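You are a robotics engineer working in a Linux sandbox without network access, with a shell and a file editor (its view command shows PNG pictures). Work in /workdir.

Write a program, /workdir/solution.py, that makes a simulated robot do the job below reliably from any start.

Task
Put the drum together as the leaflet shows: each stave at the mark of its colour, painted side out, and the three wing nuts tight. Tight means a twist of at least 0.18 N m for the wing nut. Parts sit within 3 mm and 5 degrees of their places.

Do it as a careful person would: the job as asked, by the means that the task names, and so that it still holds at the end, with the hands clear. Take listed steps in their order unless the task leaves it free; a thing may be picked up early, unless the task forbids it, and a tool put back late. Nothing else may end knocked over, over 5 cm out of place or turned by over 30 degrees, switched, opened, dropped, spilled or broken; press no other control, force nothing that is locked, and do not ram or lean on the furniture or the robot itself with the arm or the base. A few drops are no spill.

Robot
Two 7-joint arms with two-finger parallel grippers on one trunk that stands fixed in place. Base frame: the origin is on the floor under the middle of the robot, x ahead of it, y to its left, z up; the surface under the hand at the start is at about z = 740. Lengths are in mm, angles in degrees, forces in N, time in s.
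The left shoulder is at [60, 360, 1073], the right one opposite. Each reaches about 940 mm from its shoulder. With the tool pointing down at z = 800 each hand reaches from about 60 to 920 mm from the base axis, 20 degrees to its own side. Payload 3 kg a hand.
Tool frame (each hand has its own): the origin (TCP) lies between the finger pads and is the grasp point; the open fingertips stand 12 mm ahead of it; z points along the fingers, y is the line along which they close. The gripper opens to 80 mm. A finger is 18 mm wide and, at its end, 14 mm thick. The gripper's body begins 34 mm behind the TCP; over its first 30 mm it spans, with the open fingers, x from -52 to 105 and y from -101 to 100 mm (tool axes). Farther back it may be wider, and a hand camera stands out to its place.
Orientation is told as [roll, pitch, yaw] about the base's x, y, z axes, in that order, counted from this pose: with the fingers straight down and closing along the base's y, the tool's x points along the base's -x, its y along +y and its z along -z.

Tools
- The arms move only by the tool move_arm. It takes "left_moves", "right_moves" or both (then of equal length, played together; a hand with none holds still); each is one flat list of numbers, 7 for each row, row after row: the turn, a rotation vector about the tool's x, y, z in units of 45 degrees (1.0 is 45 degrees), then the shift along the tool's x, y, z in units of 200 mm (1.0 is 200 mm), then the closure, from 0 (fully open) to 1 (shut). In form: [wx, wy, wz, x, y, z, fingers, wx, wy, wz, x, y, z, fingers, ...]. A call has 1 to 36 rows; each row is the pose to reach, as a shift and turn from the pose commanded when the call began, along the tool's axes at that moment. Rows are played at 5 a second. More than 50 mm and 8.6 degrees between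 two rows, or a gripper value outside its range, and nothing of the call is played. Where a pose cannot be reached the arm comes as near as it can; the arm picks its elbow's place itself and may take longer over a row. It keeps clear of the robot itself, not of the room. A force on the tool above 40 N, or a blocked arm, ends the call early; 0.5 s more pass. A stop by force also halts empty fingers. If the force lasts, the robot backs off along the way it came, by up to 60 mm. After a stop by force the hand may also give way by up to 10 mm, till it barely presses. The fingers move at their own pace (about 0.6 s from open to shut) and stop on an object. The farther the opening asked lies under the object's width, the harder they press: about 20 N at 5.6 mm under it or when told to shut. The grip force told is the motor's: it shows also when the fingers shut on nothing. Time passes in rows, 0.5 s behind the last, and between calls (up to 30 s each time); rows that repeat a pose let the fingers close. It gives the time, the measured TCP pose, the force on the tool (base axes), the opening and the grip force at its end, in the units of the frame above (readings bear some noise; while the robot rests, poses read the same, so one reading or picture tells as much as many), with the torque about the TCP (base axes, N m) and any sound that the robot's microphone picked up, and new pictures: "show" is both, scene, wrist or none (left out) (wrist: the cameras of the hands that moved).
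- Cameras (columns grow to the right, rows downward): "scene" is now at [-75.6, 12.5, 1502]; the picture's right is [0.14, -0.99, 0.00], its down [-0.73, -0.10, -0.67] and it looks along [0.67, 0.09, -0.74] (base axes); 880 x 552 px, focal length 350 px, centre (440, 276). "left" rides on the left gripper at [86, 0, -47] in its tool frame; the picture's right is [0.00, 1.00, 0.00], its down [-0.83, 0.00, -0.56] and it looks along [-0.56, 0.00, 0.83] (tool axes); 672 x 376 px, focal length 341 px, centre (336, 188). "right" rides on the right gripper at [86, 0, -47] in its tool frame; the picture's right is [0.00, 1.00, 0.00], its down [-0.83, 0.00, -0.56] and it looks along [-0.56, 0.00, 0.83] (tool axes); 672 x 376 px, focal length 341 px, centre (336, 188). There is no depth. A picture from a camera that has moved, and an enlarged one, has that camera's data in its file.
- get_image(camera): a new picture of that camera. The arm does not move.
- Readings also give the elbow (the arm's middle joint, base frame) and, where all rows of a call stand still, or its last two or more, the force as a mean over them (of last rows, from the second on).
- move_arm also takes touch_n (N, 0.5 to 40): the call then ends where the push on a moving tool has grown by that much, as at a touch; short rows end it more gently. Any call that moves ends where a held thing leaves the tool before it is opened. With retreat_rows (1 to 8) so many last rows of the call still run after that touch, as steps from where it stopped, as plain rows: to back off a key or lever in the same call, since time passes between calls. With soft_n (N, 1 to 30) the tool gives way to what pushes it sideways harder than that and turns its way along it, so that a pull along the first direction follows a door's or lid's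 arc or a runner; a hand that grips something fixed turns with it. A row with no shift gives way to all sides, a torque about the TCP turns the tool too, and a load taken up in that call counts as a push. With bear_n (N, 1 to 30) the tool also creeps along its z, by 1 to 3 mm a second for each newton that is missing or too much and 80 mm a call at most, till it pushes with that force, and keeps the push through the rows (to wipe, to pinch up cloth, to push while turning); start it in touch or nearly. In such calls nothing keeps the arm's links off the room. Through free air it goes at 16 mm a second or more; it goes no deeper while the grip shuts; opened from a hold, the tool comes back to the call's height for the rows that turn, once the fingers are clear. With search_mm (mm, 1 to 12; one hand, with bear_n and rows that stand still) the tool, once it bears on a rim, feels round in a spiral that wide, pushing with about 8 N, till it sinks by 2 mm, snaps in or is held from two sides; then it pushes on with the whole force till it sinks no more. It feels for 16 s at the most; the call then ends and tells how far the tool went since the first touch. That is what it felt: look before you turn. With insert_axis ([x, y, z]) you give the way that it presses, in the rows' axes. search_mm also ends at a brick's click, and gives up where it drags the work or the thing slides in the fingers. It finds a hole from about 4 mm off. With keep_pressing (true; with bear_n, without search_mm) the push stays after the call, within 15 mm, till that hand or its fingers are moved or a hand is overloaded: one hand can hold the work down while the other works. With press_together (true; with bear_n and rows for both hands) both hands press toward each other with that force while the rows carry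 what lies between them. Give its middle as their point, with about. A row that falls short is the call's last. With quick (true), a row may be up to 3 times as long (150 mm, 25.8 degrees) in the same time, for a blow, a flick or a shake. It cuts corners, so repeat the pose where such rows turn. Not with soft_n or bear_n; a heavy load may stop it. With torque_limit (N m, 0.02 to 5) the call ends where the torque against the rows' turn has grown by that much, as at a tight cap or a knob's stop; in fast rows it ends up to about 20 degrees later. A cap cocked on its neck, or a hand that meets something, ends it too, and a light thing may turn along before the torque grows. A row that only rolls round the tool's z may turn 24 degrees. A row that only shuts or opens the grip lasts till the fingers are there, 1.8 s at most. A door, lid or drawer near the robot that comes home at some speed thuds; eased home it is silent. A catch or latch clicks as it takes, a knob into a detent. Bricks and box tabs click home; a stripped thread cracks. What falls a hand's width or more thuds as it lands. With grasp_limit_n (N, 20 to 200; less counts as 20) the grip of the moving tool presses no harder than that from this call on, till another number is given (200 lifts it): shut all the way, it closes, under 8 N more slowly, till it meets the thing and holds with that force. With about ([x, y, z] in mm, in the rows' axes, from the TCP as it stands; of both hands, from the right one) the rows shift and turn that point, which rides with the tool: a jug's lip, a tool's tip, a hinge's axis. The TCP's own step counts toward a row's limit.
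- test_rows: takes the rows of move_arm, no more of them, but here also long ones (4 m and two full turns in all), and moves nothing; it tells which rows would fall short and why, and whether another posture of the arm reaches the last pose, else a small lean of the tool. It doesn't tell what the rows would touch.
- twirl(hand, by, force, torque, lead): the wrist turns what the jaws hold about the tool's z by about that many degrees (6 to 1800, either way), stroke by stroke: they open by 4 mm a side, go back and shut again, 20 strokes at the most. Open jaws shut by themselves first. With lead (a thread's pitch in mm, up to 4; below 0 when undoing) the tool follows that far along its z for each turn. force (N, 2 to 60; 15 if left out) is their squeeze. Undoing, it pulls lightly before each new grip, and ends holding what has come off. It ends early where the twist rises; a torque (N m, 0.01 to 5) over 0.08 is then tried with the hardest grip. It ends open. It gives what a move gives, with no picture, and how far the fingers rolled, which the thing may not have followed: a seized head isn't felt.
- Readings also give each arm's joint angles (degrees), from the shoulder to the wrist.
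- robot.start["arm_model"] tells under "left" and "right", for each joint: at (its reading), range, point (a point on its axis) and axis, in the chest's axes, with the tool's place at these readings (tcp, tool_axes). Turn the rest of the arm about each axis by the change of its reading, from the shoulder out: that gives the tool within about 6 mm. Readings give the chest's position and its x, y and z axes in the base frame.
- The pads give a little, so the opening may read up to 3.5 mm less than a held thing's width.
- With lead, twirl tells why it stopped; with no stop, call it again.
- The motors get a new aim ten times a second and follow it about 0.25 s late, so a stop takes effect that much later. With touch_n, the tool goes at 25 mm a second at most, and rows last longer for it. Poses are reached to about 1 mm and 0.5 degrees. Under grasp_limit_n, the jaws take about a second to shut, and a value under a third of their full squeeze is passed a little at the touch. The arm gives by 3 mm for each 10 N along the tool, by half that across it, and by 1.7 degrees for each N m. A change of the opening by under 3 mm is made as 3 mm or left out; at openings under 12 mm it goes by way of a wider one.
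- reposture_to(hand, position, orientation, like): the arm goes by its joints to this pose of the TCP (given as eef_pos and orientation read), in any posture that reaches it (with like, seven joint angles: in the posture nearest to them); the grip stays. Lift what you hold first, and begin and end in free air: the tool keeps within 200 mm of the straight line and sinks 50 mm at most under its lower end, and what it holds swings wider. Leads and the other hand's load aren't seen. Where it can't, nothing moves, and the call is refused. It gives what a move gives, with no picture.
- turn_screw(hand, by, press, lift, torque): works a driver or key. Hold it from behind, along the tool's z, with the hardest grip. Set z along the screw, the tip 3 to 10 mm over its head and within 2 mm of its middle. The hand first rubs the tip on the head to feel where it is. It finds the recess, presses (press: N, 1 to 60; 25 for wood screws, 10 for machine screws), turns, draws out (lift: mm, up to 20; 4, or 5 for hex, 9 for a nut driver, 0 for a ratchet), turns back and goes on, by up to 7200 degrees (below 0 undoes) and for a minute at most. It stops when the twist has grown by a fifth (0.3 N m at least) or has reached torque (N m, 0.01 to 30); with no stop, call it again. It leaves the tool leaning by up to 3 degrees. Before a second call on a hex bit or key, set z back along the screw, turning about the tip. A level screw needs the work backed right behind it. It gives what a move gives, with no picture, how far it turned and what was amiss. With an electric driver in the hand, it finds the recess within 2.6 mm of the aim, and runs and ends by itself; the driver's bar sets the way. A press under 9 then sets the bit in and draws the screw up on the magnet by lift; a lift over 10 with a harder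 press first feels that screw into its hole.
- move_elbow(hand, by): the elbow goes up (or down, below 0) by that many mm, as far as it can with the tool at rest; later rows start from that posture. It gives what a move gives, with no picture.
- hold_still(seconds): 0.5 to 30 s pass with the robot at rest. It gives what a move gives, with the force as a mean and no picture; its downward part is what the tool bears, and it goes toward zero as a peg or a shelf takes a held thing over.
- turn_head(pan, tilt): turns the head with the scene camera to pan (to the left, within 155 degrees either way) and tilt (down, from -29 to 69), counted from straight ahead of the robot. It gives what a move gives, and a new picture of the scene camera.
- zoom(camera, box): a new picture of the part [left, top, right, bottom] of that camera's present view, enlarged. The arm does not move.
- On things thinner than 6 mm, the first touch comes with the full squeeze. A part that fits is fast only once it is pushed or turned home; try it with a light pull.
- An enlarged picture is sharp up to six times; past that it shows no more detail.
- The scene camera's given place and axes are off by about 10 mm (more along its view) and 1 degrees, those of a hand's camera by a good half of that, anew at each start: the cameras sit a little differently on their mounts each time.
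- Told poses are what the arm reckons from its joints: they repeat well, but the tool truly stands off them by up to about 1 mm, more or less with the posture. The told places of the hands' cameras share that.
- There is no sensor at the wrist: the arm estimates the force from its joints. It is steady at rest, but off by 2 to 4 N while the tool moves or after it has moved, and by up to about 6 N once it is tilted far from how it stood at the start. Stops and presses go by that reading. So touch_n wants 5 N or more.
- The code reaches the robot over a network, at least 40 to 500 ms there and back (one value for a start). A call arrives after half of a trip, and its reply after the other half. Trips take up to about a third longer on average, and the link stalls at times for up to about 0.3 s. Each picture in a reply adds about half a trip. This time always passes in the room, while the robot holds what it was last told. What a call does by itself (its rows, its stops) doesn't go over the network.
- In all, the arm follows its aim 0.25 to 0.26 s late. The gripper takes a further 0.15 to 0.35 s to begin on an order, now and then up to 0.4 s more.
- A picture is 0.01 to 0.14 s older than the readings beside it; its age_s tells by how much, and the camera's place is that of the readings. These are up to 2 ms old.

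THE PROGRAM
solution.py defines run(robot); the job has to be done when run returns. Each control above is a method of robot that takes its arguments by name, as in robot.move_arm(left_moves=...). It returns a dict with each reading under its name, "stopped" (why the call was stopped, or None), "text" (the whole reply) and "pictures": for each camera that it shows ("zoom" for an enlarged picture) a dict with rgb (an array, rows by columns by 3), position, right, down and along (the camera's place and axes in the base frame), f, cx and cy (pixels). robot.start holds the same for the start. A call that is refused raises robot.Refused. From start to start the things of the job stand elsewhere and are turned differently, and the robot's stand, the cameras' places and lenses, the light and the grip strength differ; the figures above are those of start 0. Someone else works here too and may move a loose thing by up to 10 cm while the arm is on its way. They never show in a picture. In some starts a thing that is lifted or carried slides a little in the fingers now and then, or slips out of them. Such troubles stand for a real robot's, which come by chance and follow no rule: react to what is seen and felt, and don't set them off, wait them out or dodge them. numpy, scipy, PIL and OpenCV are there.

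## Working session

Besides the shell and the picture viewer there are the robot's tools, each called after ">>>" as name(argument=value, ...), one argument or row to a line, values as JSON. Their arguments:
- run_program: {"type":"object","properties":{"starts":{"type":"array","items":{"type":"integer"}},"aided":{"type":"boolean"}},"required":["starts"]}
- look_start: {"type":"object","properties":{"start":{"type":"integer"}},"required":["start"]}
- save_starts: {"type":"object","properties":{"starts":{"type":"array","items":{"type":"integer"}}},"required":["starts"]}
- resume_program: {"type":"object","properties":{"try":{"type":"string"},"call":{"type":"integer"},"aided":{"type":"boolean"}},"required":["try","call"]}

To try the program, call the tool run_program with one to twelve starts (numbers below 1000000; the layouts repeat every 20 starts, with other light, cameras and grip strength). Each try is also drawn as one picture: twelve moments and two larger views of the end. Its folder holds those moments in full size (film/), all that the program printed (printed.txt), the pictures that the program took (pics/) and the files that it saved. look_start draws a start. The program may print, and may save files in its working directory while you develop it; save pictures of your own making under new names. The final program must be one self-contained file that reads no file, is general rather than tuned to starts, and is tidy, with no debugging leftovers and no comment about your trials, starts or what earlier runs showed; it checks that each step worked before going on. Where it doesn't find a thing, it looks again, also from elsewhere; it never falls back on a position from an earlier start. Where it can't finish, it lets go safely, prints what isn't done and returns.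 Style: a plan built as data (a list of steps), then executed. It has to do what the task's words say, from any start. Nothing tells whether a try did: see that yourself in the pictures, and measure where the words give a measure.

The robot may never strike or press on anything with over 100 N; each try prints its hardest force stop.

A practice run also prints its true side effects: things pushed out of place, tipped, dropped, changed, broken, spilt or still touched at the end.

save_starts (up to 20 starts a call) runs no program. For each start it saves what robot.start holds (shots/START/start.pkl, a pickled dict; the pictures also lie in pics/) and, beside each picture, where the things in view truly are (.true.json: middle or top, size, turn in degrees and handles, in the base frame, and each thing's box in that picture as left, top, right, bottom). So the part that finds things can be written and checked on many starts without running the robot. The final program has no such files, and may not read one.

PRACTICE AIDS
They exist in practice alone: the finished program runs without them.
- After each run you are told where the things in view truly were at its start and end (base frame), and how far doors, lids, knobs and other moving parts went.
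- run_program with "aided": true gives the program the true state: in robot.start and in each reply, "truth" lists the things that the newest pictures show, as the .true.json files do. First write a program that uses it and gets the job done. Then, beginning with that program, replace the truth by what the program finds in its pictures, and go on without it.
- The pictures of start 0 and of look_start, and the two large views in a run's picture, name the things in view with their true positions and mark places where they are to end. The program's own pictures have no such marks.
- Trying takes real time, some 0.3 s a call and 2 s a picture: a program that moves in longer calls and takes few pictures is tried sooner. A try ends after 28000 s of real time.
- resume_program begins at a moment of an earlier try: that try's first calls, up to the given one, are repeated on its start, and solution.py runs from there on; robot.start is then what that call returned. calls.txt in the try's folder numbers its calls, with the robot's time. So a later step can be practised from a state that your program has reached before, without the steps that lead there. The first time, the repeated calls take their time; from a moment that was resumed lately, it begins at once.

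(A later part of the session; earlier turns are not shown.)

```bash
cd /workdir; cat src/d_arm.py
```

```text
# ---------------------------------------------------------------- arms

CAMERA = pose([86, 0, -47], np.column_stack([Y, [-0.827, 0, -0.562], [-0.562, 0, 0.827]]))
HAND_BOXES = np.array([[[-20, -102, -70], [20, 102, -34]], [[-32, -102, -110], [32, 102, -70]],
                       [[-52, -16, -84], [0, 16, -46]], [[70, -14, -90], [108, 14, -48]],
                       [[0, -20, -125], [95, 20, -72]], [[-46, -46, -190], [46, 46, -110]]], float)


class Dropped(Trouble):
    """The held part has left the fingers."""


def downward(yaw):
    return turn(yaw * Z) @ FINGERS_DOWN


def backed(tool, by):
    return tool @ shift(z=-by)


def raised(frame, by):
    return shift(z=by) @ frame


def hand_boxes(opening):
    y = opening / 2
    fingers = np.array([[[-9, y, -8], [9, y + 14.5, 12]], [[-10.5, y, -34], [10.5, y + 26, -8]]])
    return np.concatenate([fingers, np.sort(fingers * [1, -1, 1], axis=1), HAND_BOXES])


def hand_gaps(tool, opening, cloud, floor):
    """How far each box of the hand is from the cloud or the floor; the first four are the fingers."""
    boxes = hand_boxes(opening)
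    low = tool[2, 3] + (boxes * tool[2, :3]).min(1).sum(1) - floor
    local = apply(inv(tool), cloud[abs(cloud - at(tool)).max(1) < 260])[:, None]
    outside = np.maximum(np.maximum(boxes[:, 0] - local, local - boxes[:, 1]), 0)
    return np.linalg.norm(outside, axis=2).min(0, initial=200), low


class Arm:
    """One arm's kinematics, as far as they are needed to judge reach and room."""

    def __init__(self, hand, start):
        model = start["arm_model"][hand]
        chest = pose(start["chest position"], np.transpose(start["chest axes"]))
        self.side = 1 if hand == "left" else -1
        self.zero, self.limits = np.array(model["at"], float), np.array(model["range"], float).T
        self.points, self.axes = apply(chest, model["point"]), unit(np.array(model["axis"]) @ chest[:3, :3].T)
        self.tool = chest @ pose(model["tcp"], Rotation.from_matrix(np.transpose(model["tool_axes"])).as_matrix())
        elbow, wrist, last = self.points[[3, 5, 6]]
        inward, back = -self.side * self.axes[5] * np.sign(self.axes[5, 1]), unit(elbow - wrist)
        self.balls = [(4, wrist + 75 * inward, 56), (4, wrist + 70 * inward + 70 * back, 50),
                      (4, wrist + 45 * inward + 140 * back, 50), (4, wrist + 220 * back, 62),
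                      (4, wrist + 300 * back, 65), (3, elbow, 85), (5, wrist, 58),
                      (5, (wrist + last) / 2, 55), (5, backed(self.tool, 215)[:3, 3], 55)]

    def links(self, joints):
        turns = turn(self.axes * (joints - self.zero)[:, None])
        moves = pose(self.points - np.einsum("kij,kj->ki", turns, self.points), turns)
        return np.array(list(itertools.accumulate(moves, np.matmul)))

    def solve(self, tool, joints, rounds=8):
        """Joint angles near the given ones that bring the tool there, or None."""
        joints = np.array(joints, float)
        for _ in range(rounds):
            links = self.links(joints)
            now = links[-1] @ self.tool
            error = np.r_[at(tool) - at(now), 4 * turn_of(tool @ inv(now))]
            if norm(error) < 0.5:
                return joints
            axes = np.einsum("kij,kj->ki", links[:, :3, :3], self.axes)
            points = np.einsum("kij,kj->ki", links[:, :3, :3], self.points) + at(links)
            slope = np.hstack([np.cross(axes, at(now) - points) * np.pi / 180, 4 * axes]).T
            step = slope.T @ np.linalg.solve(slope @ slope.T + 0.02 * np.eye(6), error)
            joints = np.clip(joints + step * min(1, 25 / abs(step).max()), self.limits[0] + 4, self.limits[1] - 4)
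        return None

    def posture(self, tool):
        """Joint angles for that pose with the elbow up, or None."""
        joints = self.zero.copy()
        for frame in self.between(self.tool, tool, 120, 30):
            joints[2] *= 0.5
            joints = self.solve(frame, joints, 14)
            if joints is None:
                break
        return joints

    def bearing(self, tool):
        return heading(at(backed(tool, 207)) - self.points[0]) - 45 * self.side

    def split(self, tool):
        """The tool's lean as a rotation vector, and its yaw counted within the last joint's range."""
        lean = swing(-Z, tool[:3, 2])
        middle = self.bearing(tool)
        return lean, middle + wrap(heading((turn(-lean) @ tool[:3, :3] @ FINGERS_DOWN)[:, 0]) - middle)

    def twist(self, tool):
        """How far the last joint is from the middle of its range, about."""
        return abs(self.split(tool)[1] - self.bearing(tool))

    def stretch(self, tool):
        """How far the wrist is from the shoulder."""
        way = at(backed(tool, 207)) - self.points[0]
        along = way @ tool[:3, 2]
        return float(np.hypot(along, norm(way - along * tool[:3, 2]) - 88))

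    def between(self, start, end, step, turn_step):
        """Poses from just after start up to end."""
        (lean0, yaw0), (lean1, yaw1) = self.split(start), self.split(end)
        if norm(turn_of(inv(start) @ end)) < 30:
            yaw1 = yaw0 + wrap(yaw1 - yaw0)
        n = int(np.ceil(max(norm(at(end) - at(start)) / step, np.hypot(norm(lean1 - lean0), yaw1 - yaw0) / turn_step, 0.01)))
        return [pose(at(start) + t * (at(end) - at(start)), turn(lean0 + t * (lean1 - lean0)) @ downward(yaw0 + t * (yaw1 - yaw0)))
                for t in np.arange(1, n + 1) / n]

    def spheres(self, joints):
        links = self.links(joints)
        return np.array([apply(links[k], p) for k, p, _ in self.balls]), np.array([r for _, _, r in self.balls])

    def gap(self, joints, tree, floor):
        centres, radii = self.spheres(joints)
        return float((np.minimum(tree.query(centres)[0], centres[:, 2] - floor) - radii).min())


class Rig:
    """The robot: its readings, its moves and its pictures."""

    def __init__(self, robot):
        self.robot, self.reading = robot, robot.start
        self.arms = {hand: Arm(hand, robot.start) for hand in HANDS}
        self.mounts = {camera: Mount() for camera in HANDS + ("scene",)}
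        self.closure = dict.fromkeys(HANDS, 0.0)
        self.held, self.grip = dict.fromkeys(HANDS), dict.fromkeys(HANDS, 0.0)
        self.wide = robot.start["pictures"]["scene"]

    def tool(self, hand):
        axes = Rotation.from_euler("xyz", self.reading[hand + "_orientation"], degrees=True).as_matrix()
        return pose(self.reading[hand + "_eef_pos"], axes @ FINGERS_DOWN)

    def opening(self, hand):
        return float(self.reading[hand + "_gripper_width"])

    def force(self, hand):
        return np.array(self.reading[hand + "_contact_force"], float)

    def moment(self, hand):
        return np.array(self.reading[hand + "_moment"], float)

    def joints(self, hand):
        return np.array(self.reading[hand + "_joint angles"], float)

    def where(self, body):
        return self.tool(body.hand) @ body.pose if body.hand else body.pose

    def ask(self, control, **arguments):
        try:
            reply = getattr(self.robot, control)(**arguments)
        except self.robot.Refused as refusal:
            raise Trouble(f"{control} was refused: {refusal}") from None
        if "left_eef_pos" in reply:
            self.reading = reply
        return reply

    def play(self, hand, path, opening=None, **options):
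        """Plays the poses as rows. Tells whether all of them were reached."""
        if opening is not None:
            self.closure[hand] = float(np.clip(1 - opening / 80, 0, 1))
        aim = self.tool(hand)
        while path:
            count = 1
            while count < min(36, len(path)) and norm(turn_of(inv(aim) @ path[count])) < 160:
                count += 1
            steps = [inv(aim) @ frame for frame in path[:count]]
            rows = [float(v) for s in steps for v in (*turn_of(s) / 45, *at(s) / 200, self.closure[hand])]
            reply = self.ask("move_arm", **{hand + "_moves": rows}, **options)
            self.feel_grip(hand, reply["stopped"] or "")
            if reply["stopped"] or "out of reach" in reply["text"]:
                return False
            aim, path = path[count - 1], path[count:]
        return True

    def feel_grip(self, hand, stopped):
        part = self.held[hand]
        if part and ("left the tool" in stopped or self.opening(hand) < 0.6 * self.grip[hand]):
            self.release(hand).known = False
            raise Dropped(f"the {part.name} slipped from the fingers")

    def take(self, hand, part):
        part.pose, part.hand = inv(self.tool(hand)) @ self.where(part), hand
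        self.held[hand], self.grip[hand] = part, self.opening(hand)

    def release(self, hand):
        part = self.held[hand]
        part.pose, part.hand, self.held[hand] = self.where(part), None, None
        return part

    def path(self, hand, stops, step=35.0, turn_step=8.0):
        out = [self.tool(hand)]
        for stop in stops:
            out += self.arms[hand].between(out[-1], stop, step, turn_step)
        return out[1:]

    def move(self, hand, *stops, step=35.0, opening=None, **options):
        """Goes through the poses by straight lines, and has to arrive."""
        path = self.path(hand, stops, step)
        if not self.play(hand, path + path[-1:], opening, **options):
            raise Trouble(f"the {hand} arm fell short: {self.reading['stopped'] or 'out of reach'}")

    def feel_way(self, hand, goal, step=2.0, touch=7.0):
        """Goes slowly toward the pose till something is touched. Returns the way that is left."""
        self.play(hand, self.path(hand, [goal], step, 3), touch_n=touch)
        return norm(at(goal) - at(self.tool(hand)))

    def set_fingers(self, hand, opening):
        self.play(hand, [self.tool(hand)] * 2, opening)
        return self.opening(hand)

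    def settle(self, hand, goal, points, within=0.3, back=Z):
        """Comes up to the pose, again if need be, till the points (in the tool's frame) stand right across the way."""
        for _ in range(4):
            self.move(hand, pose(7 * back) @ goal, goal, step=7)
            miss = apply(self.tool(hand), points) - apply(goal, points)
            if np.linalg.norm(np.cross(miss, back), axis=-1).max() < within:
                break

    def view(self, picture, camera):
        return View(picture, self.mounts[camera], {hand: self.tool(hand) for hand in HANDS},
                    {hand: self.opening(hand) for hand in HANDS})

    def look(self, hand):
        return self.view(self.ask("get_image", camera=hand)["pictures"][hand], hand)

    def look_wide(self):
        self.wide = self.ask("get_image", camera="scene")["pictures"]["scene"]
        return self.view(self.wide, "scene")

    def enlarged(self, corner, size):
        bounds = [float(v) for v in (*corner, *(corner + size))]
        return self.ask("zoom", camera="scene", box=bounds)["pictures"]["zoom"]

    def look_at(self, points):
        """An enlarged picture of the scene camera that shows the points."""
        whole = View(self.wide, self.mounts["scene"])
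        pixels = whole.project(points)
        size = whole.size * np.clip(((np.ptp(pixels, axis=0) + 12) / whole.size).max(), 1 / 6, 1)
        corner = np.clip((pixels.min(0) + pixels.max(0) - size) / 2, 0, whole.size - size)
        return self.view(self.enlarged(corner, size), "scene")

    def look_over(self, points, factor=4):
        """The same, put together from several pictures that are each enlarged by the factor."""
        whole = View(self.wide, self.mounts["scene"])
        pixels, size = np.clip(whole.project(points), 0, whole.size), whole.size // factor
        counts = np.ceil(np.ptp(pixels, axis=0) / size).astype(int)
        corner = np.clip(np.round((pixels.min(0) + pixels.max(0) - counts * size) / 2), 0, whole.size - counts * size)
        tiles = [[self.enlarged(corner + size * [i, j], size) for i in range(counts[0])] for j in range(counts[1])]
        return self.view(dict(tiles[0][0], rgb=np.vstack([np.hstack([t["rgb"] for t in row]) for row in tiles])), "scene")
```

```bash
cd /workdir; cat src/e_find.py src/f_bench.py
```

```text
# ---------------------------------------------------------------- finding things

TABLE = 740.0
AREA = np.array([[300, -500], [980, 620]], float)
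FLAT = [4, 4, 1, 0.3, 0.3, 4]
LYING_NUT = [turn(pitch * Y) @ turn(roll * Z) for pitch, roll in ((90, 0), (106, 0), (90, 22), (90, -22))]
RESTS = {"ring": [np.eye(3)], "head": [np.eye(3)], "hoop": [np.eye(3)], "buffer": [np.eye(3), turn(90 * Y)],
         "nut": LYING_NUT + [np.eye(3), turn(180 * Y)]}


def chart(view, height, step, area=AREA):
    """The picture as seen from above at that height: its points, their colours, and which are in sight."""
    xs, ys = (np.arange(low, high, step) for low, high in np.transpose(area))
    points = grid(xs, ys, height).reshape(len(xs), len(ys), 3)
    pixels = view.project(points)
    return points, view.read(view.rgb, pixels), view.inside(pixels)


def summits(points, values, size, least):
    found = (values == ndimage.maximum_filter(values, size)) & (values > least)
    return points[found][np.argsort(-values[found])]


def find_base(view, base):
    """Finds the base by its circle of marks, in a picture whose camera may be well off. Tells how well it shows."""
    points, image, seen = chart(view, TABLE + BASE_HEIGHT, 2.0)
    radius = np.hypot(*np.meshgrid(span(82, 2), span(82, 2)))
    marks, middle = (abs(radius - 55) < 5) | (abs(radius - 75) < 6), radius < 42
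    kernel = (marks / marks.sum() - 2 * middle / middle.sum()).astype(np.float32)
    paints = paint_map(image)
    shares = np.min([cv2.filter2D(((paints == k) & seen).astype(np.float32), -1, kernel) for k in range(2)], 0)
    found = [(0, base.pose)]
    for spot in summits(points, shares, 21, 0.02)[:6]:
        if max(f[0] for f in found) > 0.45:
            break
        toward = (at(view.pose) - spot) / (view.pose[2, 3] - spot[2])
        rests = [pose(toward * rise + TABLE * Z) for rise in span(30, 6)]
        frames = (pose(spot * [1, 1, 0] + grid(span(9, 3), span(9, 3), 0))[:, None, None] @ np.array(rests)[:, None]
                  @ spin(Z, span(18, 4))).reshape(-1, 4, 4)
        found += hunt([view], base, frames, 3, span(3, 1), [4, 4, 8, 1.5, 1.5, 4], [], 3)
    best = max(found, key=lambda f: f[0])[1]
    found = []
    for turned in 0, 40, 80:
        base.pose = best @ spin(Z, turned)
        found.append((sharpen([view], base, [4, 4, 8, 1.5, 1.5, 2], []), base.pose))
    quality, base.pose = max(found, key=lambda f: f[0])
    return quality


def find_round(views, body, floor, others, area=AREA):
    """Places where the ring, the head or the hoop may lie flat, as (support, pose), best first."""
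    places = grid(*(np.arange(low, high, 4.0) for low, high in np.transpose(area)))
    for other in others:
        if other.kind in ("ring", "head", "hoop", "base") and other is not body and other.known and not other.hand:
            places = places[np.linalg.norm(places - at(other.pose)[:2], axis=1) > 140]
    if not len(places):
        return []
    turns = span(60, 2) if body.kind == "hoop" else [0]
    return hunt(views, body, spread_out(shift(z=floor), places, [0]), 4, turns, FLAT, others, 5)


def likeness(view, kind, height, area):
    """Where, seen from above, the picture is brassier (nut) or blacker (buffer) than its surroundings."""
    points, image, seen = chart(view, height, 1.5, np.array(area) + [[-40], [40]])
    ground, image = cv2.medianBlur(image, 51), cv2.GaussianBlur(image, (0, 0), 0.8)
    if kind == "nut":
        like = (tint(image)[..., 1] < tint(ground)[..., 1] - 0.22) & (tint(image)[..., 0] > 0)
    else:
        like = (abs(tint(image)).max(-1) < 0.25) & (image.max(-1) < 0.8 * ground.max(-1))
    return points, cv2.GaussianBlur((like & seen).astype(np.float32), (0, 0), 5.5 if kind == "nut" else 4)


def find_small(views, body, floor, others, area=AREA, most=14):
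    """Places where a buffer or a nut may lie, as (support, pose), best first."""
    points, like = likeness(views[0], body.kind, floor + 8, area)
    spots = summits(points, like, 17, 0.2 if body.kind == "nut" else 0.35)
    spots = spots[((spots[:, :2] > area[0]) & (spots[:, :2] < area[1])).all(1)]
    rest = [b for b in others if b is not body]
    rests = [resting(body.shape, axes, floor) for axes in RESTS[body.kind]]
    found = []
    for spot in spots[~views[0].hidden(spots + 8 * Z, rest)][:most]:
        frames = spread_out(rests, spot[:2] + grid(span(8, 1.6), span(8, 1.6)), np.arange(0, 360, 9))
        found += hunt(views, body, frames, 1.6, span(4, 2), [2, 2, 1, 4, 4, 4], rest, 4)[:1]
    return sorted(found, key=lambda f: -f[0])


def painted_side(stave):
    return apply(stave.pose, (polar(69.6, span(12, 6) + 90) - 63.5 * Y + np.arange(-100, 0, 8)[:, None, None] * Z).reshape(-1, 3))


def stave_paint(views, stave, others):
    """The paint that shows on the stave's outer side and top end."""
    points = np.concatenate([painted_side(stave), apply(stave.pose, grid(span(15, 3), span(3, 3), 0.5))])
    paints = [paint_of(view.colour(points, others + [stave])) for view in views]
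    return next((p for p in paints if p), None)


# ---------------------------------------------------------------- what is on the table

SHOWS = {"base": 0.3, "stave": 0.35, "ring": 0.45, "head": 0.4, "hoop": 0.45, "buffer": 0.55, "nut": 0.42}


class Bench:
    """Knows where things are, and keeps that up to date."""

    def __init__(self, rig):
        self.rig, self.floor = rig, TABLE
        self.base = Body("base", BASE, shift(z=TABLE))
        self.parts = [Body(kind, shape, shift(z=TABLE)) for kind, shape, count in (
            ("ring", RING, 1), ("hoop", HOOP, 1), ("head", HEAD, 1), ("buffer", BUFFER, 3), ("nut", NUT, 3))
            for _ in range(count)]
        for part in self.parts:
            part.known = False
        self.furniture, self.marks, self.rack, self.bare = [], [], None, None
        self.crowd = (None, None, None)

    @property
    def bodies(self):
        return [self.base] + self.furniture + [p for p in self.parts if p.known]

    def obstacles(self, leave_out=None):
        """The surface points of all that lies or stands about, and a search tree over them."""
        bodies = [b for b in self.bodies if b is not leave_out and not b.hand]
        key = [b.pose.tobytes() for b in bodies]
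        if key != self.crowd[0]:
            cloud = np.concatenate([apply(b.pose, b.shape.cloud) for b in bodies])
            cloud = cloud[np.unique(np.round(cloud / 3), axis=0, return_index=True)[1]]
            self.crowd = (key, cloud, cKDTree(cloud))
        return self.crowd[1:]

    def overview(self):
        corners = grid(AREA[:, 0], AREA[:, 1] * [0.9, 0.9], [TABLE])
        return self.rig.look_over(np.concatenate([corners, corners[2:] + 120 * Z]))

    def calibrate(self, hand, views):
        """Works out how the hand's camera sits, from its views of the base and of its own fingers."""
        mount, seen = self.rig.mounts[hand], []
        for view in views:
            probe = Body("base", BASE, self.base.pose)
            if find_base(view, probe) > SHOWS["base"]:
                thirds = round(heading((inv(self.base.pose) @ probe.pose)[:, 0]) / 120)
                seen.append((view, inv(view.pose) @ probe.pose @ spin(Z, -120 * thirds)))
        if len(seen) < 3:
            raise Trouble(f"the {hand} camera does not see the base")
        points = np.concatenate([polar(70, [0, 90, 180, 270], BASE_HEIGHT), polar(ROD_RADIUS, [0, 120, 240], 100)])
        start = seen[0][0].told @ seen[0][1]

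        def unpack(x):
            return pose(x[:3], turn(x[3:6])), pose(at(start) + x[6:9], turn((heading(start[:, 0]) + x[9]) * Z))

        def misses(x):
            sits, base = unpack(x)
            gaps = [apply(view.told @ sits @ local, points) - apply(base, points) for view, local in seen]
            return np.r_[np.ravel(gaps), x[:6] * 0.02, (base[2, 3] - self.floor) * 0.5]

        mount.pose, self.base.pose = unpack(least_squares(misses, np.zeros(10), loss="soft_l1").x)
        pivot = inv(views[0].told) @ views[0].tools[hand]
        fit(views, [], {mount: (pivot, [1.5, 1.5, 1.5, 0.02, 0.02, 0.1])}, reaches=(2, 1, 0.5))
        sharpen([view for view, _ in seen], self.base, [2, 2, 2, 0.02, 0.02, 1], [])
        self.floor = self.base.pose[2, 3]

    def take_stock(self, view, seen_base):
        """With the base measured by the hands, sets the scene camera right and finds all else."""
        mount, turns = view.mount, round(heading((inv(self.base.pose) @ seen_base)[:, 0]) / 120)
        mount.pose = inv(view.told) @ self.base.pose @ spin(Z, 120 * turns) @ inv(seen_base) @ view.pose
        fit([view], [self.base], {mount: (mount.pose, [10, 10, 20, 1, 1, 1])})
        self.marks = [paint_of(view.colour(apply(self.base.pose, polar(75, 20 + 40 * k + span(12, 2), BASE_HEIGHT)), [self.base]))
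                      for k in range(9)]
        self.find_rack(view)
        self.find_leaflets(self.rig.look_wide())
        self.find_missing([view])
        flat = [p for p in self.parts if p.known and p.kind != "stave"]
        free = {p: (pose(middle_of(p)), [3, 3, 0.1, 0.1, 0.1, 3]) for p in flat}
        fit([view], [self.base] + flat, {**free, mount: (mount.pose, [3, 3, 3, 0.3, 0.3, 0.3])}, self.bodies)
        self.map_table(view)

    def find_rack(self, view):
        probe = Body("rack", FULL_RACK, np.eye(4))
        places = grid(*(np.arange(low, high, 7.0) for low, high in np.transpose(AREA)))
        for yaws in 90 + span(30, 6), 270 + span(150, 6):
            found = hunt([view], probe, spread_out(shift(z=self.floor), places, yaws), 7, span(4, 1), FLAT, [self.base])
            if found and found[0][0] > 0.55:
                break
        if not found or found[0][0] < 0.4:
            raise Trouble("the rack of staves is not in sight")
        self.rack = Body("rack", RACK, found[0][1])
        self.furniture.append(self.rack)
        staves = [Body("stave", STAVE, self.rack.pose @ shift(*p, RACK_HEIGHT + STAVE_LENGTH)) for p in RACK_PLACES]
        self.parts += staves
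        for stave in staves:
            stave.colour = stave_paint([view], stave, self.bodies)

    def find_leaflets(self, view):
        probe = Body("leaflet", LEAFLET, np.eye(4))
        frames = spread_out(shift(z=self.floor), grid(np.arange(600, 1100, 9.0), np.arange(-500, 900, 9.0)), span(24, 3))
        for quality, frame in hunt([view], probe, frames, 9, span(3, 1), [10, 10, 1, 0.3, 0.3, 5], self.bodies, 10):
            if quality > 0.42 and all(norm(at(frame) - at(b.pose)) > 380 for b in self.furniture if b.kind == "leaflet"):
                self.furniture.append(Body("leaflet", LEAFLET, frame))

    def find_missing(self, views, area=AREA):
        """Looks for the parts whose place is not known."""
        for kind in "ring", "hoop", "head", "buffer", "nut":
            missing = [p for p in self.parts if p.kind == kind and not p.known]
            if missing:
                finder = find_small if kind in ("buffer", "nut") else find_round
                found = finder(views, missing[0], self.floor, self.bodies, area)
                for quality, frame in found:
                    middle = middle_of(missing[0], frame)
                    taken = any(norm(middle - middle_of(p)) < 15 for p in self.parts if p.known and p.kind == kind)
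                    if quality > SHOWS[kind] and not taken:
                        missing[0].pose, missing[0].known = frame, True
                        missing.pop(0)
                        if not missing:
                            break

    def map_table(self, view):
        """Notes how far each spot of the table is from its edge and from things that are not the job's."""
        points, image, seen = chart(view, self.floor, 5.0)
        tints = tint(cv2.GaussianBlur(image, (0, 0), 0.8))
        wood = abs(tints - np.median(tints[paint_map(image) == 3], 0)).max(-1) < 0.17
        covered = view.hidden(points.reshape(-1, 3), self.bodies).reshape(wood.shape)
        free = ndimage.binary_closing(seen & (wood | ndimage.binary_dilation(covered, iterations=2)))
        self.bare = points.reshape(-1, 3), 5 * ndimage.distance_transform_edt(free).ravel()

    def free_spots(self, room, part, count=6):
        """Spots of the bare table with that much room around, the handiest first."""
        points, margin = self.bare
        apart = cKDTree(self.obstacles(part)[0][:, :2]).query(points[:, :2])[0]
        merit = np.minimum(apart, room + 70) + np.minimum(margin, room + 40) - 0.12 * np.linalg.norm(points[:, :2] - [520, 0], axis=1)
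        merit[(margin < room) | (apart < room)] = -np.inf
        spots = []
        while len(spots) < count and np.isfinite(merit.max()):
            spots.append(points[merit.argmax()])
            merit[np.linalg.norm(points - spots[-1], axis=1) < 70] = -np.inf
        return spots

    def drum_outline(self):
        return apply(self.base.pose, np.concatenate([polar(115, span(180, 30), z) for z in (0, ROD_HEIGHT + 10)]))

    def follow_base(self, before):
        for part in self.parts:
            if part.placed:
                part.pose = self.base.pose @ inv(before) @ part.pose

    def track_base(self, scene, close=None):
        """Finds the base again in a picture of the scene camera, and more exactly in one from a hand."""
        before, spread = self.base.pose, [2, 2, 0.05, 0.01, 0.01, 1]
        if sharpen([scene], self.base, spread, self.bodies, (1.5, 0.8)) < 0.45:
            self.base.pose = before
            for reach, step in (12, 2), (130, 4):
                offsets = grid(span(reach, step), span(reach, step), 0, 0, 0, span(4 + reach / 5, step))
                found = self.hunt_drum(scene, offsets, step)
                if found and found[0][0] > SHOWS["base"]:
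                    self.base.pose = found[0][1]
                    break
            else:
                raise Trouble("the base is not where it was")
        self.follow_base(before)
        if close:
            before = self.base.pose
            sharpen([close], self.base, [0.7, 0.7, 0.3, 0.05, 0.05, 0.2], self.bodies, (1.5, 1, 0.6))
            self.follow_base(before)
            scene.mount = Mount(scene.mount.pose)
            pivot = inv(scene.told) @ pose(middle_of(self.base))
            fit([scene], [self.base], {scene.mount: (pivot, [1, 1, 0.5, 0.05, 0.05, 0.2])}, self.bodies, (1.5, 0.8))

    def hunt_drum(self, scene, offsets, step):
        back = inv(self.base.pose)
        drum = Body("drum", sum((p.shape.unseen().moved(back @ p.pose) for p in self.parts if p.placed), BASE), self.base.pose)
        frames = varied(drum.pose, pose(at(drum.pose)), offsets)
        return hunt([scene], drum, frames, step, span(2, 0.7), [2, 2, 0.05, 0.01, 0.01, 1], [b for b in self.bodies if b.hand], 4, True)

    def track_held(self, views, part):
        """Measures how the part sits in the fingers, also where it has slid."""
        pivot, before, others = np.eye(4), part.pose, self.bodies
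        fit(views, [part], {part: (pivot, [1, 0.5, 0.3, 1.5, 1.5, 1.5])}, others, (2, 1, 0.6))
        found = [(support(views, part, others) + 0.04, part.pose)]
        offsets = grid(span(8, 1), 0, np.arange(-2, 15), 0, span(14, 0.7), 0)
        frames, part.pose = varied(before, pivot, offsets), before
        values = sum(scores(view, part, frames, 0.8, view.showing(part, others)) for view in views)
        for part.pose in peaks(frames, values, 3, 3, part.shape.cloud[[0, -1]]):
            fit(views, [part], {part: (pivot, [1.5, 0.5, 1.5, 1.5, 1.5, 1.5])}, others, (2, 1, 0.6))
            found.append((support(views, part, others), part.pose))
        quality, part.pose = max(found, key=lambda f: f[0])
        return quality

    def spot(self, views, part):
        """Finds a part again that is lying or standing about where it was. Tells whether it did."""
        before, others = part.pose, self.bodies
        spread = [2, 2, 0.4, 2, 2, 3] if part.kind in ("stave", "nut", "buffer") else [2, 2, 0.4, 0.5, 0.5, 2]
        offsets = grid(span(6, 1.2), span(6, 1.2), 0, 0, 0, span(6, 3))
        found = hunt(views, part, varied(before, pose(middle_of(part)), offsets), 1.2, span(2, 1), spread, others, 3, True)
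        if found and found[0][0] > SHOWS[part.kind]:
            part.pose = found[0][1]
        return part.pose is not before
```

```bash
cd /workdir; cat src/g_moves.py src/h_work.py
```

```text
# ---------------------------------------------------------------- grasps and routes


class Grasp:
    """The tool's pose in a part's frame, the opening to come with, and the width that the fingers then meet."""

    def __init__(self, tool, opening, width, cost=0.0):
        self.tool, self.opening, self.width, self.cost = tool, opening, width, cost


def grasps_at(point, yaws, leans, depths, opening, width, cost=0.0):
    """Grasps from above that have the point at some depth beyond the TCP, leaning about the line of closing."""
    return [Grasp(backed(pose(point, downward(yaw) @ turn(lean * Y)), depth), opening, width, cost + abs(lean) / 120 + k / 8)
            for yaw in yaws for lean in leans for k, depth in enumerate(depths)]


def wall_grasps(radius, height, opening, width, bearings):
    return [g for b in bearings for g in grasps_at(polar(radius, b, height), (b - 90, b + 90), [0], [0], opening, width)]


GRASPS = {
    "stave": grasps_at([0, 0, -4], (0, 180), (0, -12, 12), [0], 26, 10.5),
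    "ring": wall_grasps(67.3, 21, 40, 21, span(180, 15)[1:]),
    "head": wall_grasps(73.4, 24, 20, 7, span(180, 15)[1:]),
    "hoop": wall_grasps(82.4, 19, 18, 5.4, [b + 120 * k for b in (30, 45, 60, 75, 90) for k in range(3)]),
    "buffer": grasps_at([0, 0, 6], span(180, 30)[1:], (0, -15, 15, -28, 28, -64, 64), (7.5, 9), 34, 19.5),
    "nut": grasps_at([0, 0, 17.5], (0, 180), (0, -15, 15, -30, 30, -66, 66, -90, 90, -120, 120), (2, 7), 54, 39.5),
}


class Planner:
    """Chooses hands, grasps and ways that keep clear of all that is known."""

    def __init__(self, rig, bench):
        self.rig, self.bench = rig, bench

    def strain(self, hand, tool, opening, part=None, hover=40):
        """How awkward it is to come to that pose and to leave it; infinite where it cannot be done."""
        arm, floor = self.rig.arms[hand], self.bench.floor
        twist, stretch = arm.twist(tool), max(arm.stretch(tool), arm.stretch(raised(tool, hover)))
        if twist > 150 or stretch > 706 or tool[2, 2] > -0.45:
            return np.inf
        cloud, tree = self.bench.obstacles(part)
        gaps, low = hand_gaps(tool, opening, cloud, floor)
        fingers, body = gaps[:4].min(), min(gaps[4:].min(), low[4:].min())
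        if fingers < 1.2 or body < 4 or low[:4].min() < 0.8:
            return np.inf
        joints = arm.posture(tool)
        room = -1 if joints is None else arm.gap(joints, tree, floor)
        if room < 8:
            return np.inf
        return (np.exp(-fingers / 5) + 2 * np.exp(-body / 10) + 2 * np.exp(-room / 20) + (twist / 150) ** 4
                + (max(stretch - 640, 0) / 66) ** 2 + angle(tool[:3, 2], -Z) / 120)

    def transfer(self, part, goals, rate, hands=HANDS):
        """The best (cost, hand, grasp, goal) that takes the part to one of the goals, or None.

        rate(hand, grasp, goal) tells the cost of putting it there.
        """
        picks = [(grasp.cost + self.strain(hand, part.pose @ grasp.tool, grasp.opening, part), hand, grasp)
                 for hand in hands for grasp in self.grasps(part)]
        best = (np.inf,)
        for cost, hand, grasp in sorted(picks, key=lambda p: p[0]):
            if cost >= best[0] - 0.1:
                break
            for goal in goals:
                total = cost + rate(hand, grasp, goal)
                if total < best[0]:
                    best = (total, hand, grasp, goal)
        return best if len(best) > 1 else None

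    def grasps(self, part):
        """Those whose fingers close about level."""
        return [g for g in GRASPS[part.kind] if abs((part.pose @ g.tool)[2, 1]) < (0.75 if part.kind == "stave" else 0.4)]

    def room_along(self, hand, path, opening):
        """The least room that the hand, the arm and what is held have along the path."""
        arm, held, floor = self.rig.arms[hand], self.rig.held[hand], self.bench.floor
        (cloud, tree), joints, least = self.bench.obstacles(), self.rig.joints(hand), np.inf
        load = apply(held.pose, held.shape.cloud[::3]) if held else None
        for tool in path:
            joints = arm.solve(tool, joints, 20)
            if joints is None:
                return -np.inf
            least = min(least, np.min(hand_gaps(tool, opening, cloud, floor)), arm.gap(joints, tree, floor) + 8)
            if held:
                points = apply(tool, load)
                least = min(least, tree.query(points, distance_upper_bound=60)[0].min(), points[:, 2].min() - floor)
        return least

    def travel(self, hand, goal, opening=None):
        """Goes up as far as is needed, across, and down to the pose."""
        rig, arm, start = self.rig, self.rig.arms[hand], self.rig.tool(hand)
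        width = max(rig.opening(hand), opening or 0)
        ways = []
        for height in max(start[2, 3], goal[2, 3]) + np.arange(0, 360, 20):
            if height > 1200:
                break
            first, last = (self.drawn_in(arm, raised(frame, height - frame[2, 3])) for frame in (start, goal))
            for stops in [first, last], [first, self.midway(arm, first, last), last]:
                across = [first] + [f for a, b in zip(stops, stops[1:]) for f in arm.between(a, b, 20, 8)]
                ways.append((self.room_along(hand, across, width), stops))
                if ways[-1][0] > -np.inf:
                    break
            if ways[-1][0] > 20:
                break
        room, stops = max(ways, key=lambda w: w[0])
        if room < 6:
            raise Trouble(f"there is no way for the {hand} arm")
        rig.move(hand, *stops, goal, opening=opening, step=30 if rig.held[hand] else 40)

    @staticmethod
    def drawn_in(arm, tool):
        """The pose, moved toward the shoulder if the arm would be stretched."""
        excess = max(arm.stretch(tool) - 700, 0)
        return pose(1.2 * excess * unit((arm.points[0] - at(tool)) * [1, 1, 0])) @ tool

    @staticmethod
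    def midway(arm, first, last):
        """A pose half way at a comfortable distance from the shoulder, with the tool upright."""
        middle = level(arm.between(first, last, norm(at(last) - at(first)) / 2 + 1, 400)[0] @ spin(X, 180)) @ spin(X, 180)
        way = (at(middle) - arm.points[0]) * [1, 1, 0]
        return pose(unit(way) * (np.clip(norm(way), 480, 620) - norm(way))) @ middle

    def park(self, hand):
        goal = pose([380, 600 * self.rig.arms[hand].side, 1100], downward(0))
        if norm(at(goal) - at(self.rig.tool(hand))) > 20:
            self.travel(hand, goal)

    def call_up(self, hand):
        """Makes room for that hand."""
        self.park(HANDS[hand == "left"])


# ---------------------------------------------------------------- the work

TIGHT = 0.3


class Step:
    """One part to put in its seat, which is a pose in the base's frame.

    entry is how far above the seat the part first meets what takes it.
    """

    def __init__(self, kind, seat, entry, turns=(0,), colour=None):
        self.kind, self.seat, self.entry, self.turns, self.colour = kind, seat, entry, turns, colour
        self.part, self.tries, self.done = None, 0, False

    @property
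    def name(self):
        return f"{self.colour} {self.kind}" if self.colour else self.kind


def make_plan(marks):
    """The leaflet's steps, in its order."""
    any_way = span(180, 15)[1:]
    rods = [polar(ROD_RADIUS, 120 * k) for k in range(3)]
    plan = [Step("stave", spin(Z, 20 + 40 * k - 90) @ shift(0, SLOT_RADIUS + 0.15, BASE_HEIGHT + STAVE_LENGTH), TENON, colour=colour)
            for colour in ("red", "white", "blue") for k in range(9) if marks[k] == colour]
    plan += [Step("ring", shift(z=136), 10.4, any_way), Step("head", shift(z=149), 8, any_way),
             Step("hoop", shift(z=159), 28, (0, 120, 240))]
    plan += [Step("buffer", pose(rod + 175 * Z), 25, any_way) for rod in rods]
    plan += [Step("nut", pose(rod + (ROD_HEIGHT - 1) * Z), 1, any_way) for rod in rods]
    return plan


class Worker:
    def __init__(self, robot):
        self.rig = Rig(robot)
        self.bench = Bench(self.rig)
        self.planner = Planner(self.rig, self.bench)
        self.plan = []

    def prepare(self):
        """Finds the base, sets the three cameras right on it, finds the parts and makes the plan."""
        rig, bench = self.rig, self.bench
        for hand in HANDS:
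            start = rig.tool(hand)
            high = raised(start, max(1100 - start[2, 3], 0))
            rig.move(hand, high, pose([380, 600 * rig.arms[hand].side, high[2, 3]], downward(0)), step=45)
        rig.look_wide()
        overview = bench.overview()
        if find_base(overview, bench.base) < SHOWS["base"]:
            raise Trouble("the base is not in sight")
        seen_base = bench.base.pose
        bench.base.pose = level(raised(seen_base, TABLE - seen_base[2, 3]))
        for hand in "right", "left":
            self.planner.call_up(hand)
            target, views = at(bench.base.pose) + BASE_HEIGHT * Z, []
            for yaw, opening in (-50, 80), (0, 30), (50, 55):
                axes = downward(heading(target - rig.arms[hand].points[0]) + yaw)
                rig.move(hand, pose(target - axes @ apply(CAMERA, 345 * Z), axes), opening=opening)
                views.append(rig.look(hand))
            bench.calibrate(hand, views)
        bench.take_stock(overview, seen_base)
        self.plan = make_plan(bench.marks)

    def goals(self, step):
        return [self.bench.base.pose @ step.seat @ spin(Z, a) for a in step.turns]

    def rate_seat(self, step, part):
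        cache = {}

        def rate(hand, grasp, goal):
            tool = goal @ grasp.tool
            if angle(tool[:3, 2], -Z) > (1 if step.kind == "nut" else 20):
                return np.inf
            key = hand, (np.round(tool[:3], 2) + 0.0).tobytes()
            if key not in cache:
                seated = raised(tool, {"hoop": 5}.get(step.kind, 0))
                cache[key] = self.planner.strain(hand, seated, grasp.width + 8, part, 170 if step.kind == "stave" else 60)
                if step.kind == "nut":
                    arm = self.rig.arms[hand]
                    cache[key] += abs(arm.split(tool)[1] - arm.bearing(tool) - 115) / 20
            return cache[key]

        return rate

    def choose(self, step):
        """The loose part for the step and the way to bring it there, if it can go straight."""
        loose = [p for p in self.bench.parts if (p.kind, p.colour) == (step.kind, step.colour) and not p.placed]
        if not all(p.known for p in loose):
            self.seek()
        loose = [p for p in loose if p.known]
        if not loose:
            raise Trouble(f"the {step.name} is not to be found")
        ways = [(self.planner.transfer(p, self.goals(step), self.rate_seat(step, p)), p) for p in loose]
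        way, part = min(ways, key=lambda w: w[0][0] if w[0] else np.inf)
        return part, way

    def seek(self):
        for hand in HANDS:
            self.planner.park(hand)
        view = self.bench.overview()
        self.bench.track_base(view)
        self.bench.find_missing([view])

    def pick(self, hand, part, grasp):
        """Takes the part. Tells whether it was where it was thought to be."""
        rig, bench, planned = self.rig, self.bench, part.pose
        self.planner.call_up(hand)
        self.planner.travel(hand, backed(part.pose @ grasp.tool, 38), grasp.opening)
        view = rig.look(hand)
        if not bench.spot([view], part):
            part.known = False
            bench.find_missing([view], at(planned)[:2] + [[-130], [130]])
            return False
        tool = part.pose @ grasp.tool
        if angle(part.pose[:3, 2], planned[:3, 2]) < 3 and angle(planned[:3, 2], Z) < 3:
            tool = pose(at(tool), level(part.pose)[:3, :3] @ grasp.tool[:3, :3])
        rig.move(hand, backed(tool, 26))
        if rig.feel_way(hand, tool, 4) > 2.5:
            rig.move(hand, backed(tool, 38))
            raise Trouble(f"something is in the way of the fingers at the {part.name}")
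        width = rig.set_fingers(hand, 0)
        if abs(width - grasp.width) > 3:
            rig.set_fingers(hand, grasp.opening)
            rig.move(hand, backed(tool, 38))
            raise Trouble(f"the fingers missed the {part.name}")
        rig.take(hand, part)
        part.pose = shift(y=-(part.pose @ grasp.tool)[1, 3]) @ part.pose
        rig.move(hand, raised(rig.tool(hand), 24), step=6)
        return True

    def let_go(self, hand, opening):
        rig = self.rig
        part = rig.release(hand)
        rig.set_fingers(hand, opening)
        rig.move(hand, backed(rig.tool(hand), 38), step=12)
        return part

    def sight(self, hand, part):
        """Measures the base and the held part in one pair of pictures."""
        rig, bench = self.rig, self.bench
        load = apply(rig.where(part), part.shape.cloud)
        close, scene = rig.look(hand), rig.look_at(np.concatenate([bench.drum_outline(), load]))
        bench.track_base(scene, close)
        return bench.track_held([close, scene], part)

    def insert(self, hand, part, step, seat):
        """Brings the held part over its seat and lowers it in, trying round about where it meets an edge."""
        rig, bench = self.rig, self.bench
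        outward = seat[:3, 1] * 6 if step.kind == "stave" else np.zeros(3)

        def aim(rise, aside=np.zeros(3)):
            return raised(bench.base.pose @ pose(aside) @ seat @ inv(part.pose), rise)

        self.planner.travel(hand, aim(STAVE_LENGTH + TENON + 22 if step.kind == "stave" else step.entry + 25, outward))
        self.sight(hand, part)
        if step.kind == "stave":
            rig.move(hand, aim(STAVE_LENGTH + TENON + 12, outward))
        low = part.shape.cloud[part.shape.cloud[:, 2] < part.shape.cloud[:, 2].min() + 1]
        for nudge in (0, 0), (0, 0), (0.9, 0), (-0.9, 0), (0, 0.9), (0, -0.9), (1.8, 0), (-1.8, 0):
            if rig.feel_way(hand, aim(step.entry + 9, outward), 5) > 4:
                raise Trouble(f"the {part.name} met something on its way down")
            self.sight(hand, part)
            aside = (inv(bench.base.pose) @ aim(0))[:3, :2] @ nudge * [1, 1, 0]
            rig.settle(hand, aim(step.entry + 3, aside), apply(part.pose, low))
            rig.feel_way(hand, raised(rig.tool(hand), -7), 1)
            proud = (rig.tool(hand) - aim(0))[2, 3]
            if proud < step.entry - 2.5:
                rig.feel_way(hand, raised(rig.tool(hand), -proud - 4), 2, 9)
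                proud = (rig.tool(hand) - aim(0))[2, 3]
            if proud < {"hoop": 10, "buffer": 4}.get(step.kind, 2.5):
                return
            rig.move(hand, raised(rig.tool(hand), step.entry + 8 - proud), step=6)
        raise Trouble(f"the {part.name} does not go in")

    def stage(self, part):
        """Puts a part that cannot go straight to its seat down upright, or at least where it is easier to take."""
        bench, planner = self.bench, self.planner
        spots = np.array(bench.free_spots(40, part, 4))
        upright = [resting(part.shape, turn(tilt * Y), bench.floor) for tilt in (0, 16, -16)]
        for rests in upright, [resting(part.shape, part.pose[:3, :3], bench.floor)]:
            def rate(hand, grasp, goal):
                tilt = angle(goal[:3, 2], Z) / 16 if rests is upright else 0
                return tilt + planner.strain(hand, goal @ grasp.tool, grasp.opening, part)

            for spot in spots:
                way = planner.transfer(part, spread_out(rests, spot[None], span(180, 30)[1:]), rate)
                if way and norm(spot[:2] - at(part.pose)[:2]) + angle(way[3][:3, 2], part.pose[:3, 2]) > 40:
                    _, hand, grasp, goal = way
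                    if self.pick(hand, part, grasp):
                        self.put_down(hand, part, goal, grasp.opening)
                        if rests is upright:
                            part.pose = level(part.pose)
                            part.pose[2, 3] = bench.floor
                    return
        raise Trouble(f"the {part.name} cannot be taken where it is")

    def put_down(self, hand, part, goal, opening):
        self.planner.travel(hand, raised(goal @ inv(part.pose), 25))
        self.bench.track_held([self.rig.look(hand)], part)
        self.rig.feel_way(hand, raised(goal @ inv(part.pose), 8), 4)
        self.rig.feel_way(hand, raised(goal @ inv(part.pose), -3), 1.5, 5)
        self.let_go(hand, opening)

    def screw(self, hand, part, step):
        """Turns the nut, which sits on the rod's tip, down till it is tight."""
        rig, arm = self.rig, self.rig.arms[hand]

        def stroke(start, by, each, **options):
            path = [raised(start, -a / 360) @ spin(Z, a) for a in np.arange(each, by + 0.1, each)]
            return rig.play(hand, path, **options)

        start = rig.tool(hand)
        stroke(start, 240, 12, bear_n=5)
        rig.release(hand)
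        part.placed = True
        axis = at(rig.tool(hand)) * [1, 1, 0]
        for count in range(40):
            rig.set_fingers(hand, 52)
            now = rig.tool(hand)
            now = pose(axis + now[2, 3] * Z, downward(arm.split(now)[1]))
            back = [now @ spin(Z, -a) for a in np.arange(20, 181, 20)]
            rig.play(hand, back + back[-1:])
            rig.set_fingers(hand, 0)
            if not stroke(back[-1], 180, 12, torque_limit=TIGHT):
                break
        part.pose = rig.tool(hand) @ inv(start) @ part.pose if False else pose(at(rig.tool(hand)) - 19.5 * Z, rig.tool(hand)[:3, :3] @ FINGERS_DOWN)
        rig.set_fingers(hand, 52)
        rig.move(hand, backed(rig.tool(hand), 38), step=12)

    def do(self, step):
        rig, bench = self.rig, self.bench
        for _ in range(6):
            part, way = self.choose(step)
            if not way:
                self.stage(part)
                continue
            _, hand, grasp, goal = way
            seat = inv(bench.base.pose) @ goal
            if self.pick(hand, part, grasp):
                break
        else:
            raise Trouble(f"the {step.name} could not be taken")
        self.insert(hand, part, step, seat)
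        if step.kind == "nut":
            self.screw(hand, part, step)
        else:
            self.let_go(hand, grasp.width + 10)
            part.pose, part.placed = bench.base.pose @ seat, True
        bench.spot([rig.look(hand)], part)
        step.part, step.done = part, True

    def carry_out(self):
        for step in self.plan:
            while not step.done:
                self.do(step)
        for hand in HANDS:
            self.planner.park(hand)


def run(robot):
    worker = Worker(robot)
    worker.prepare()
    worker.carry_out()
```

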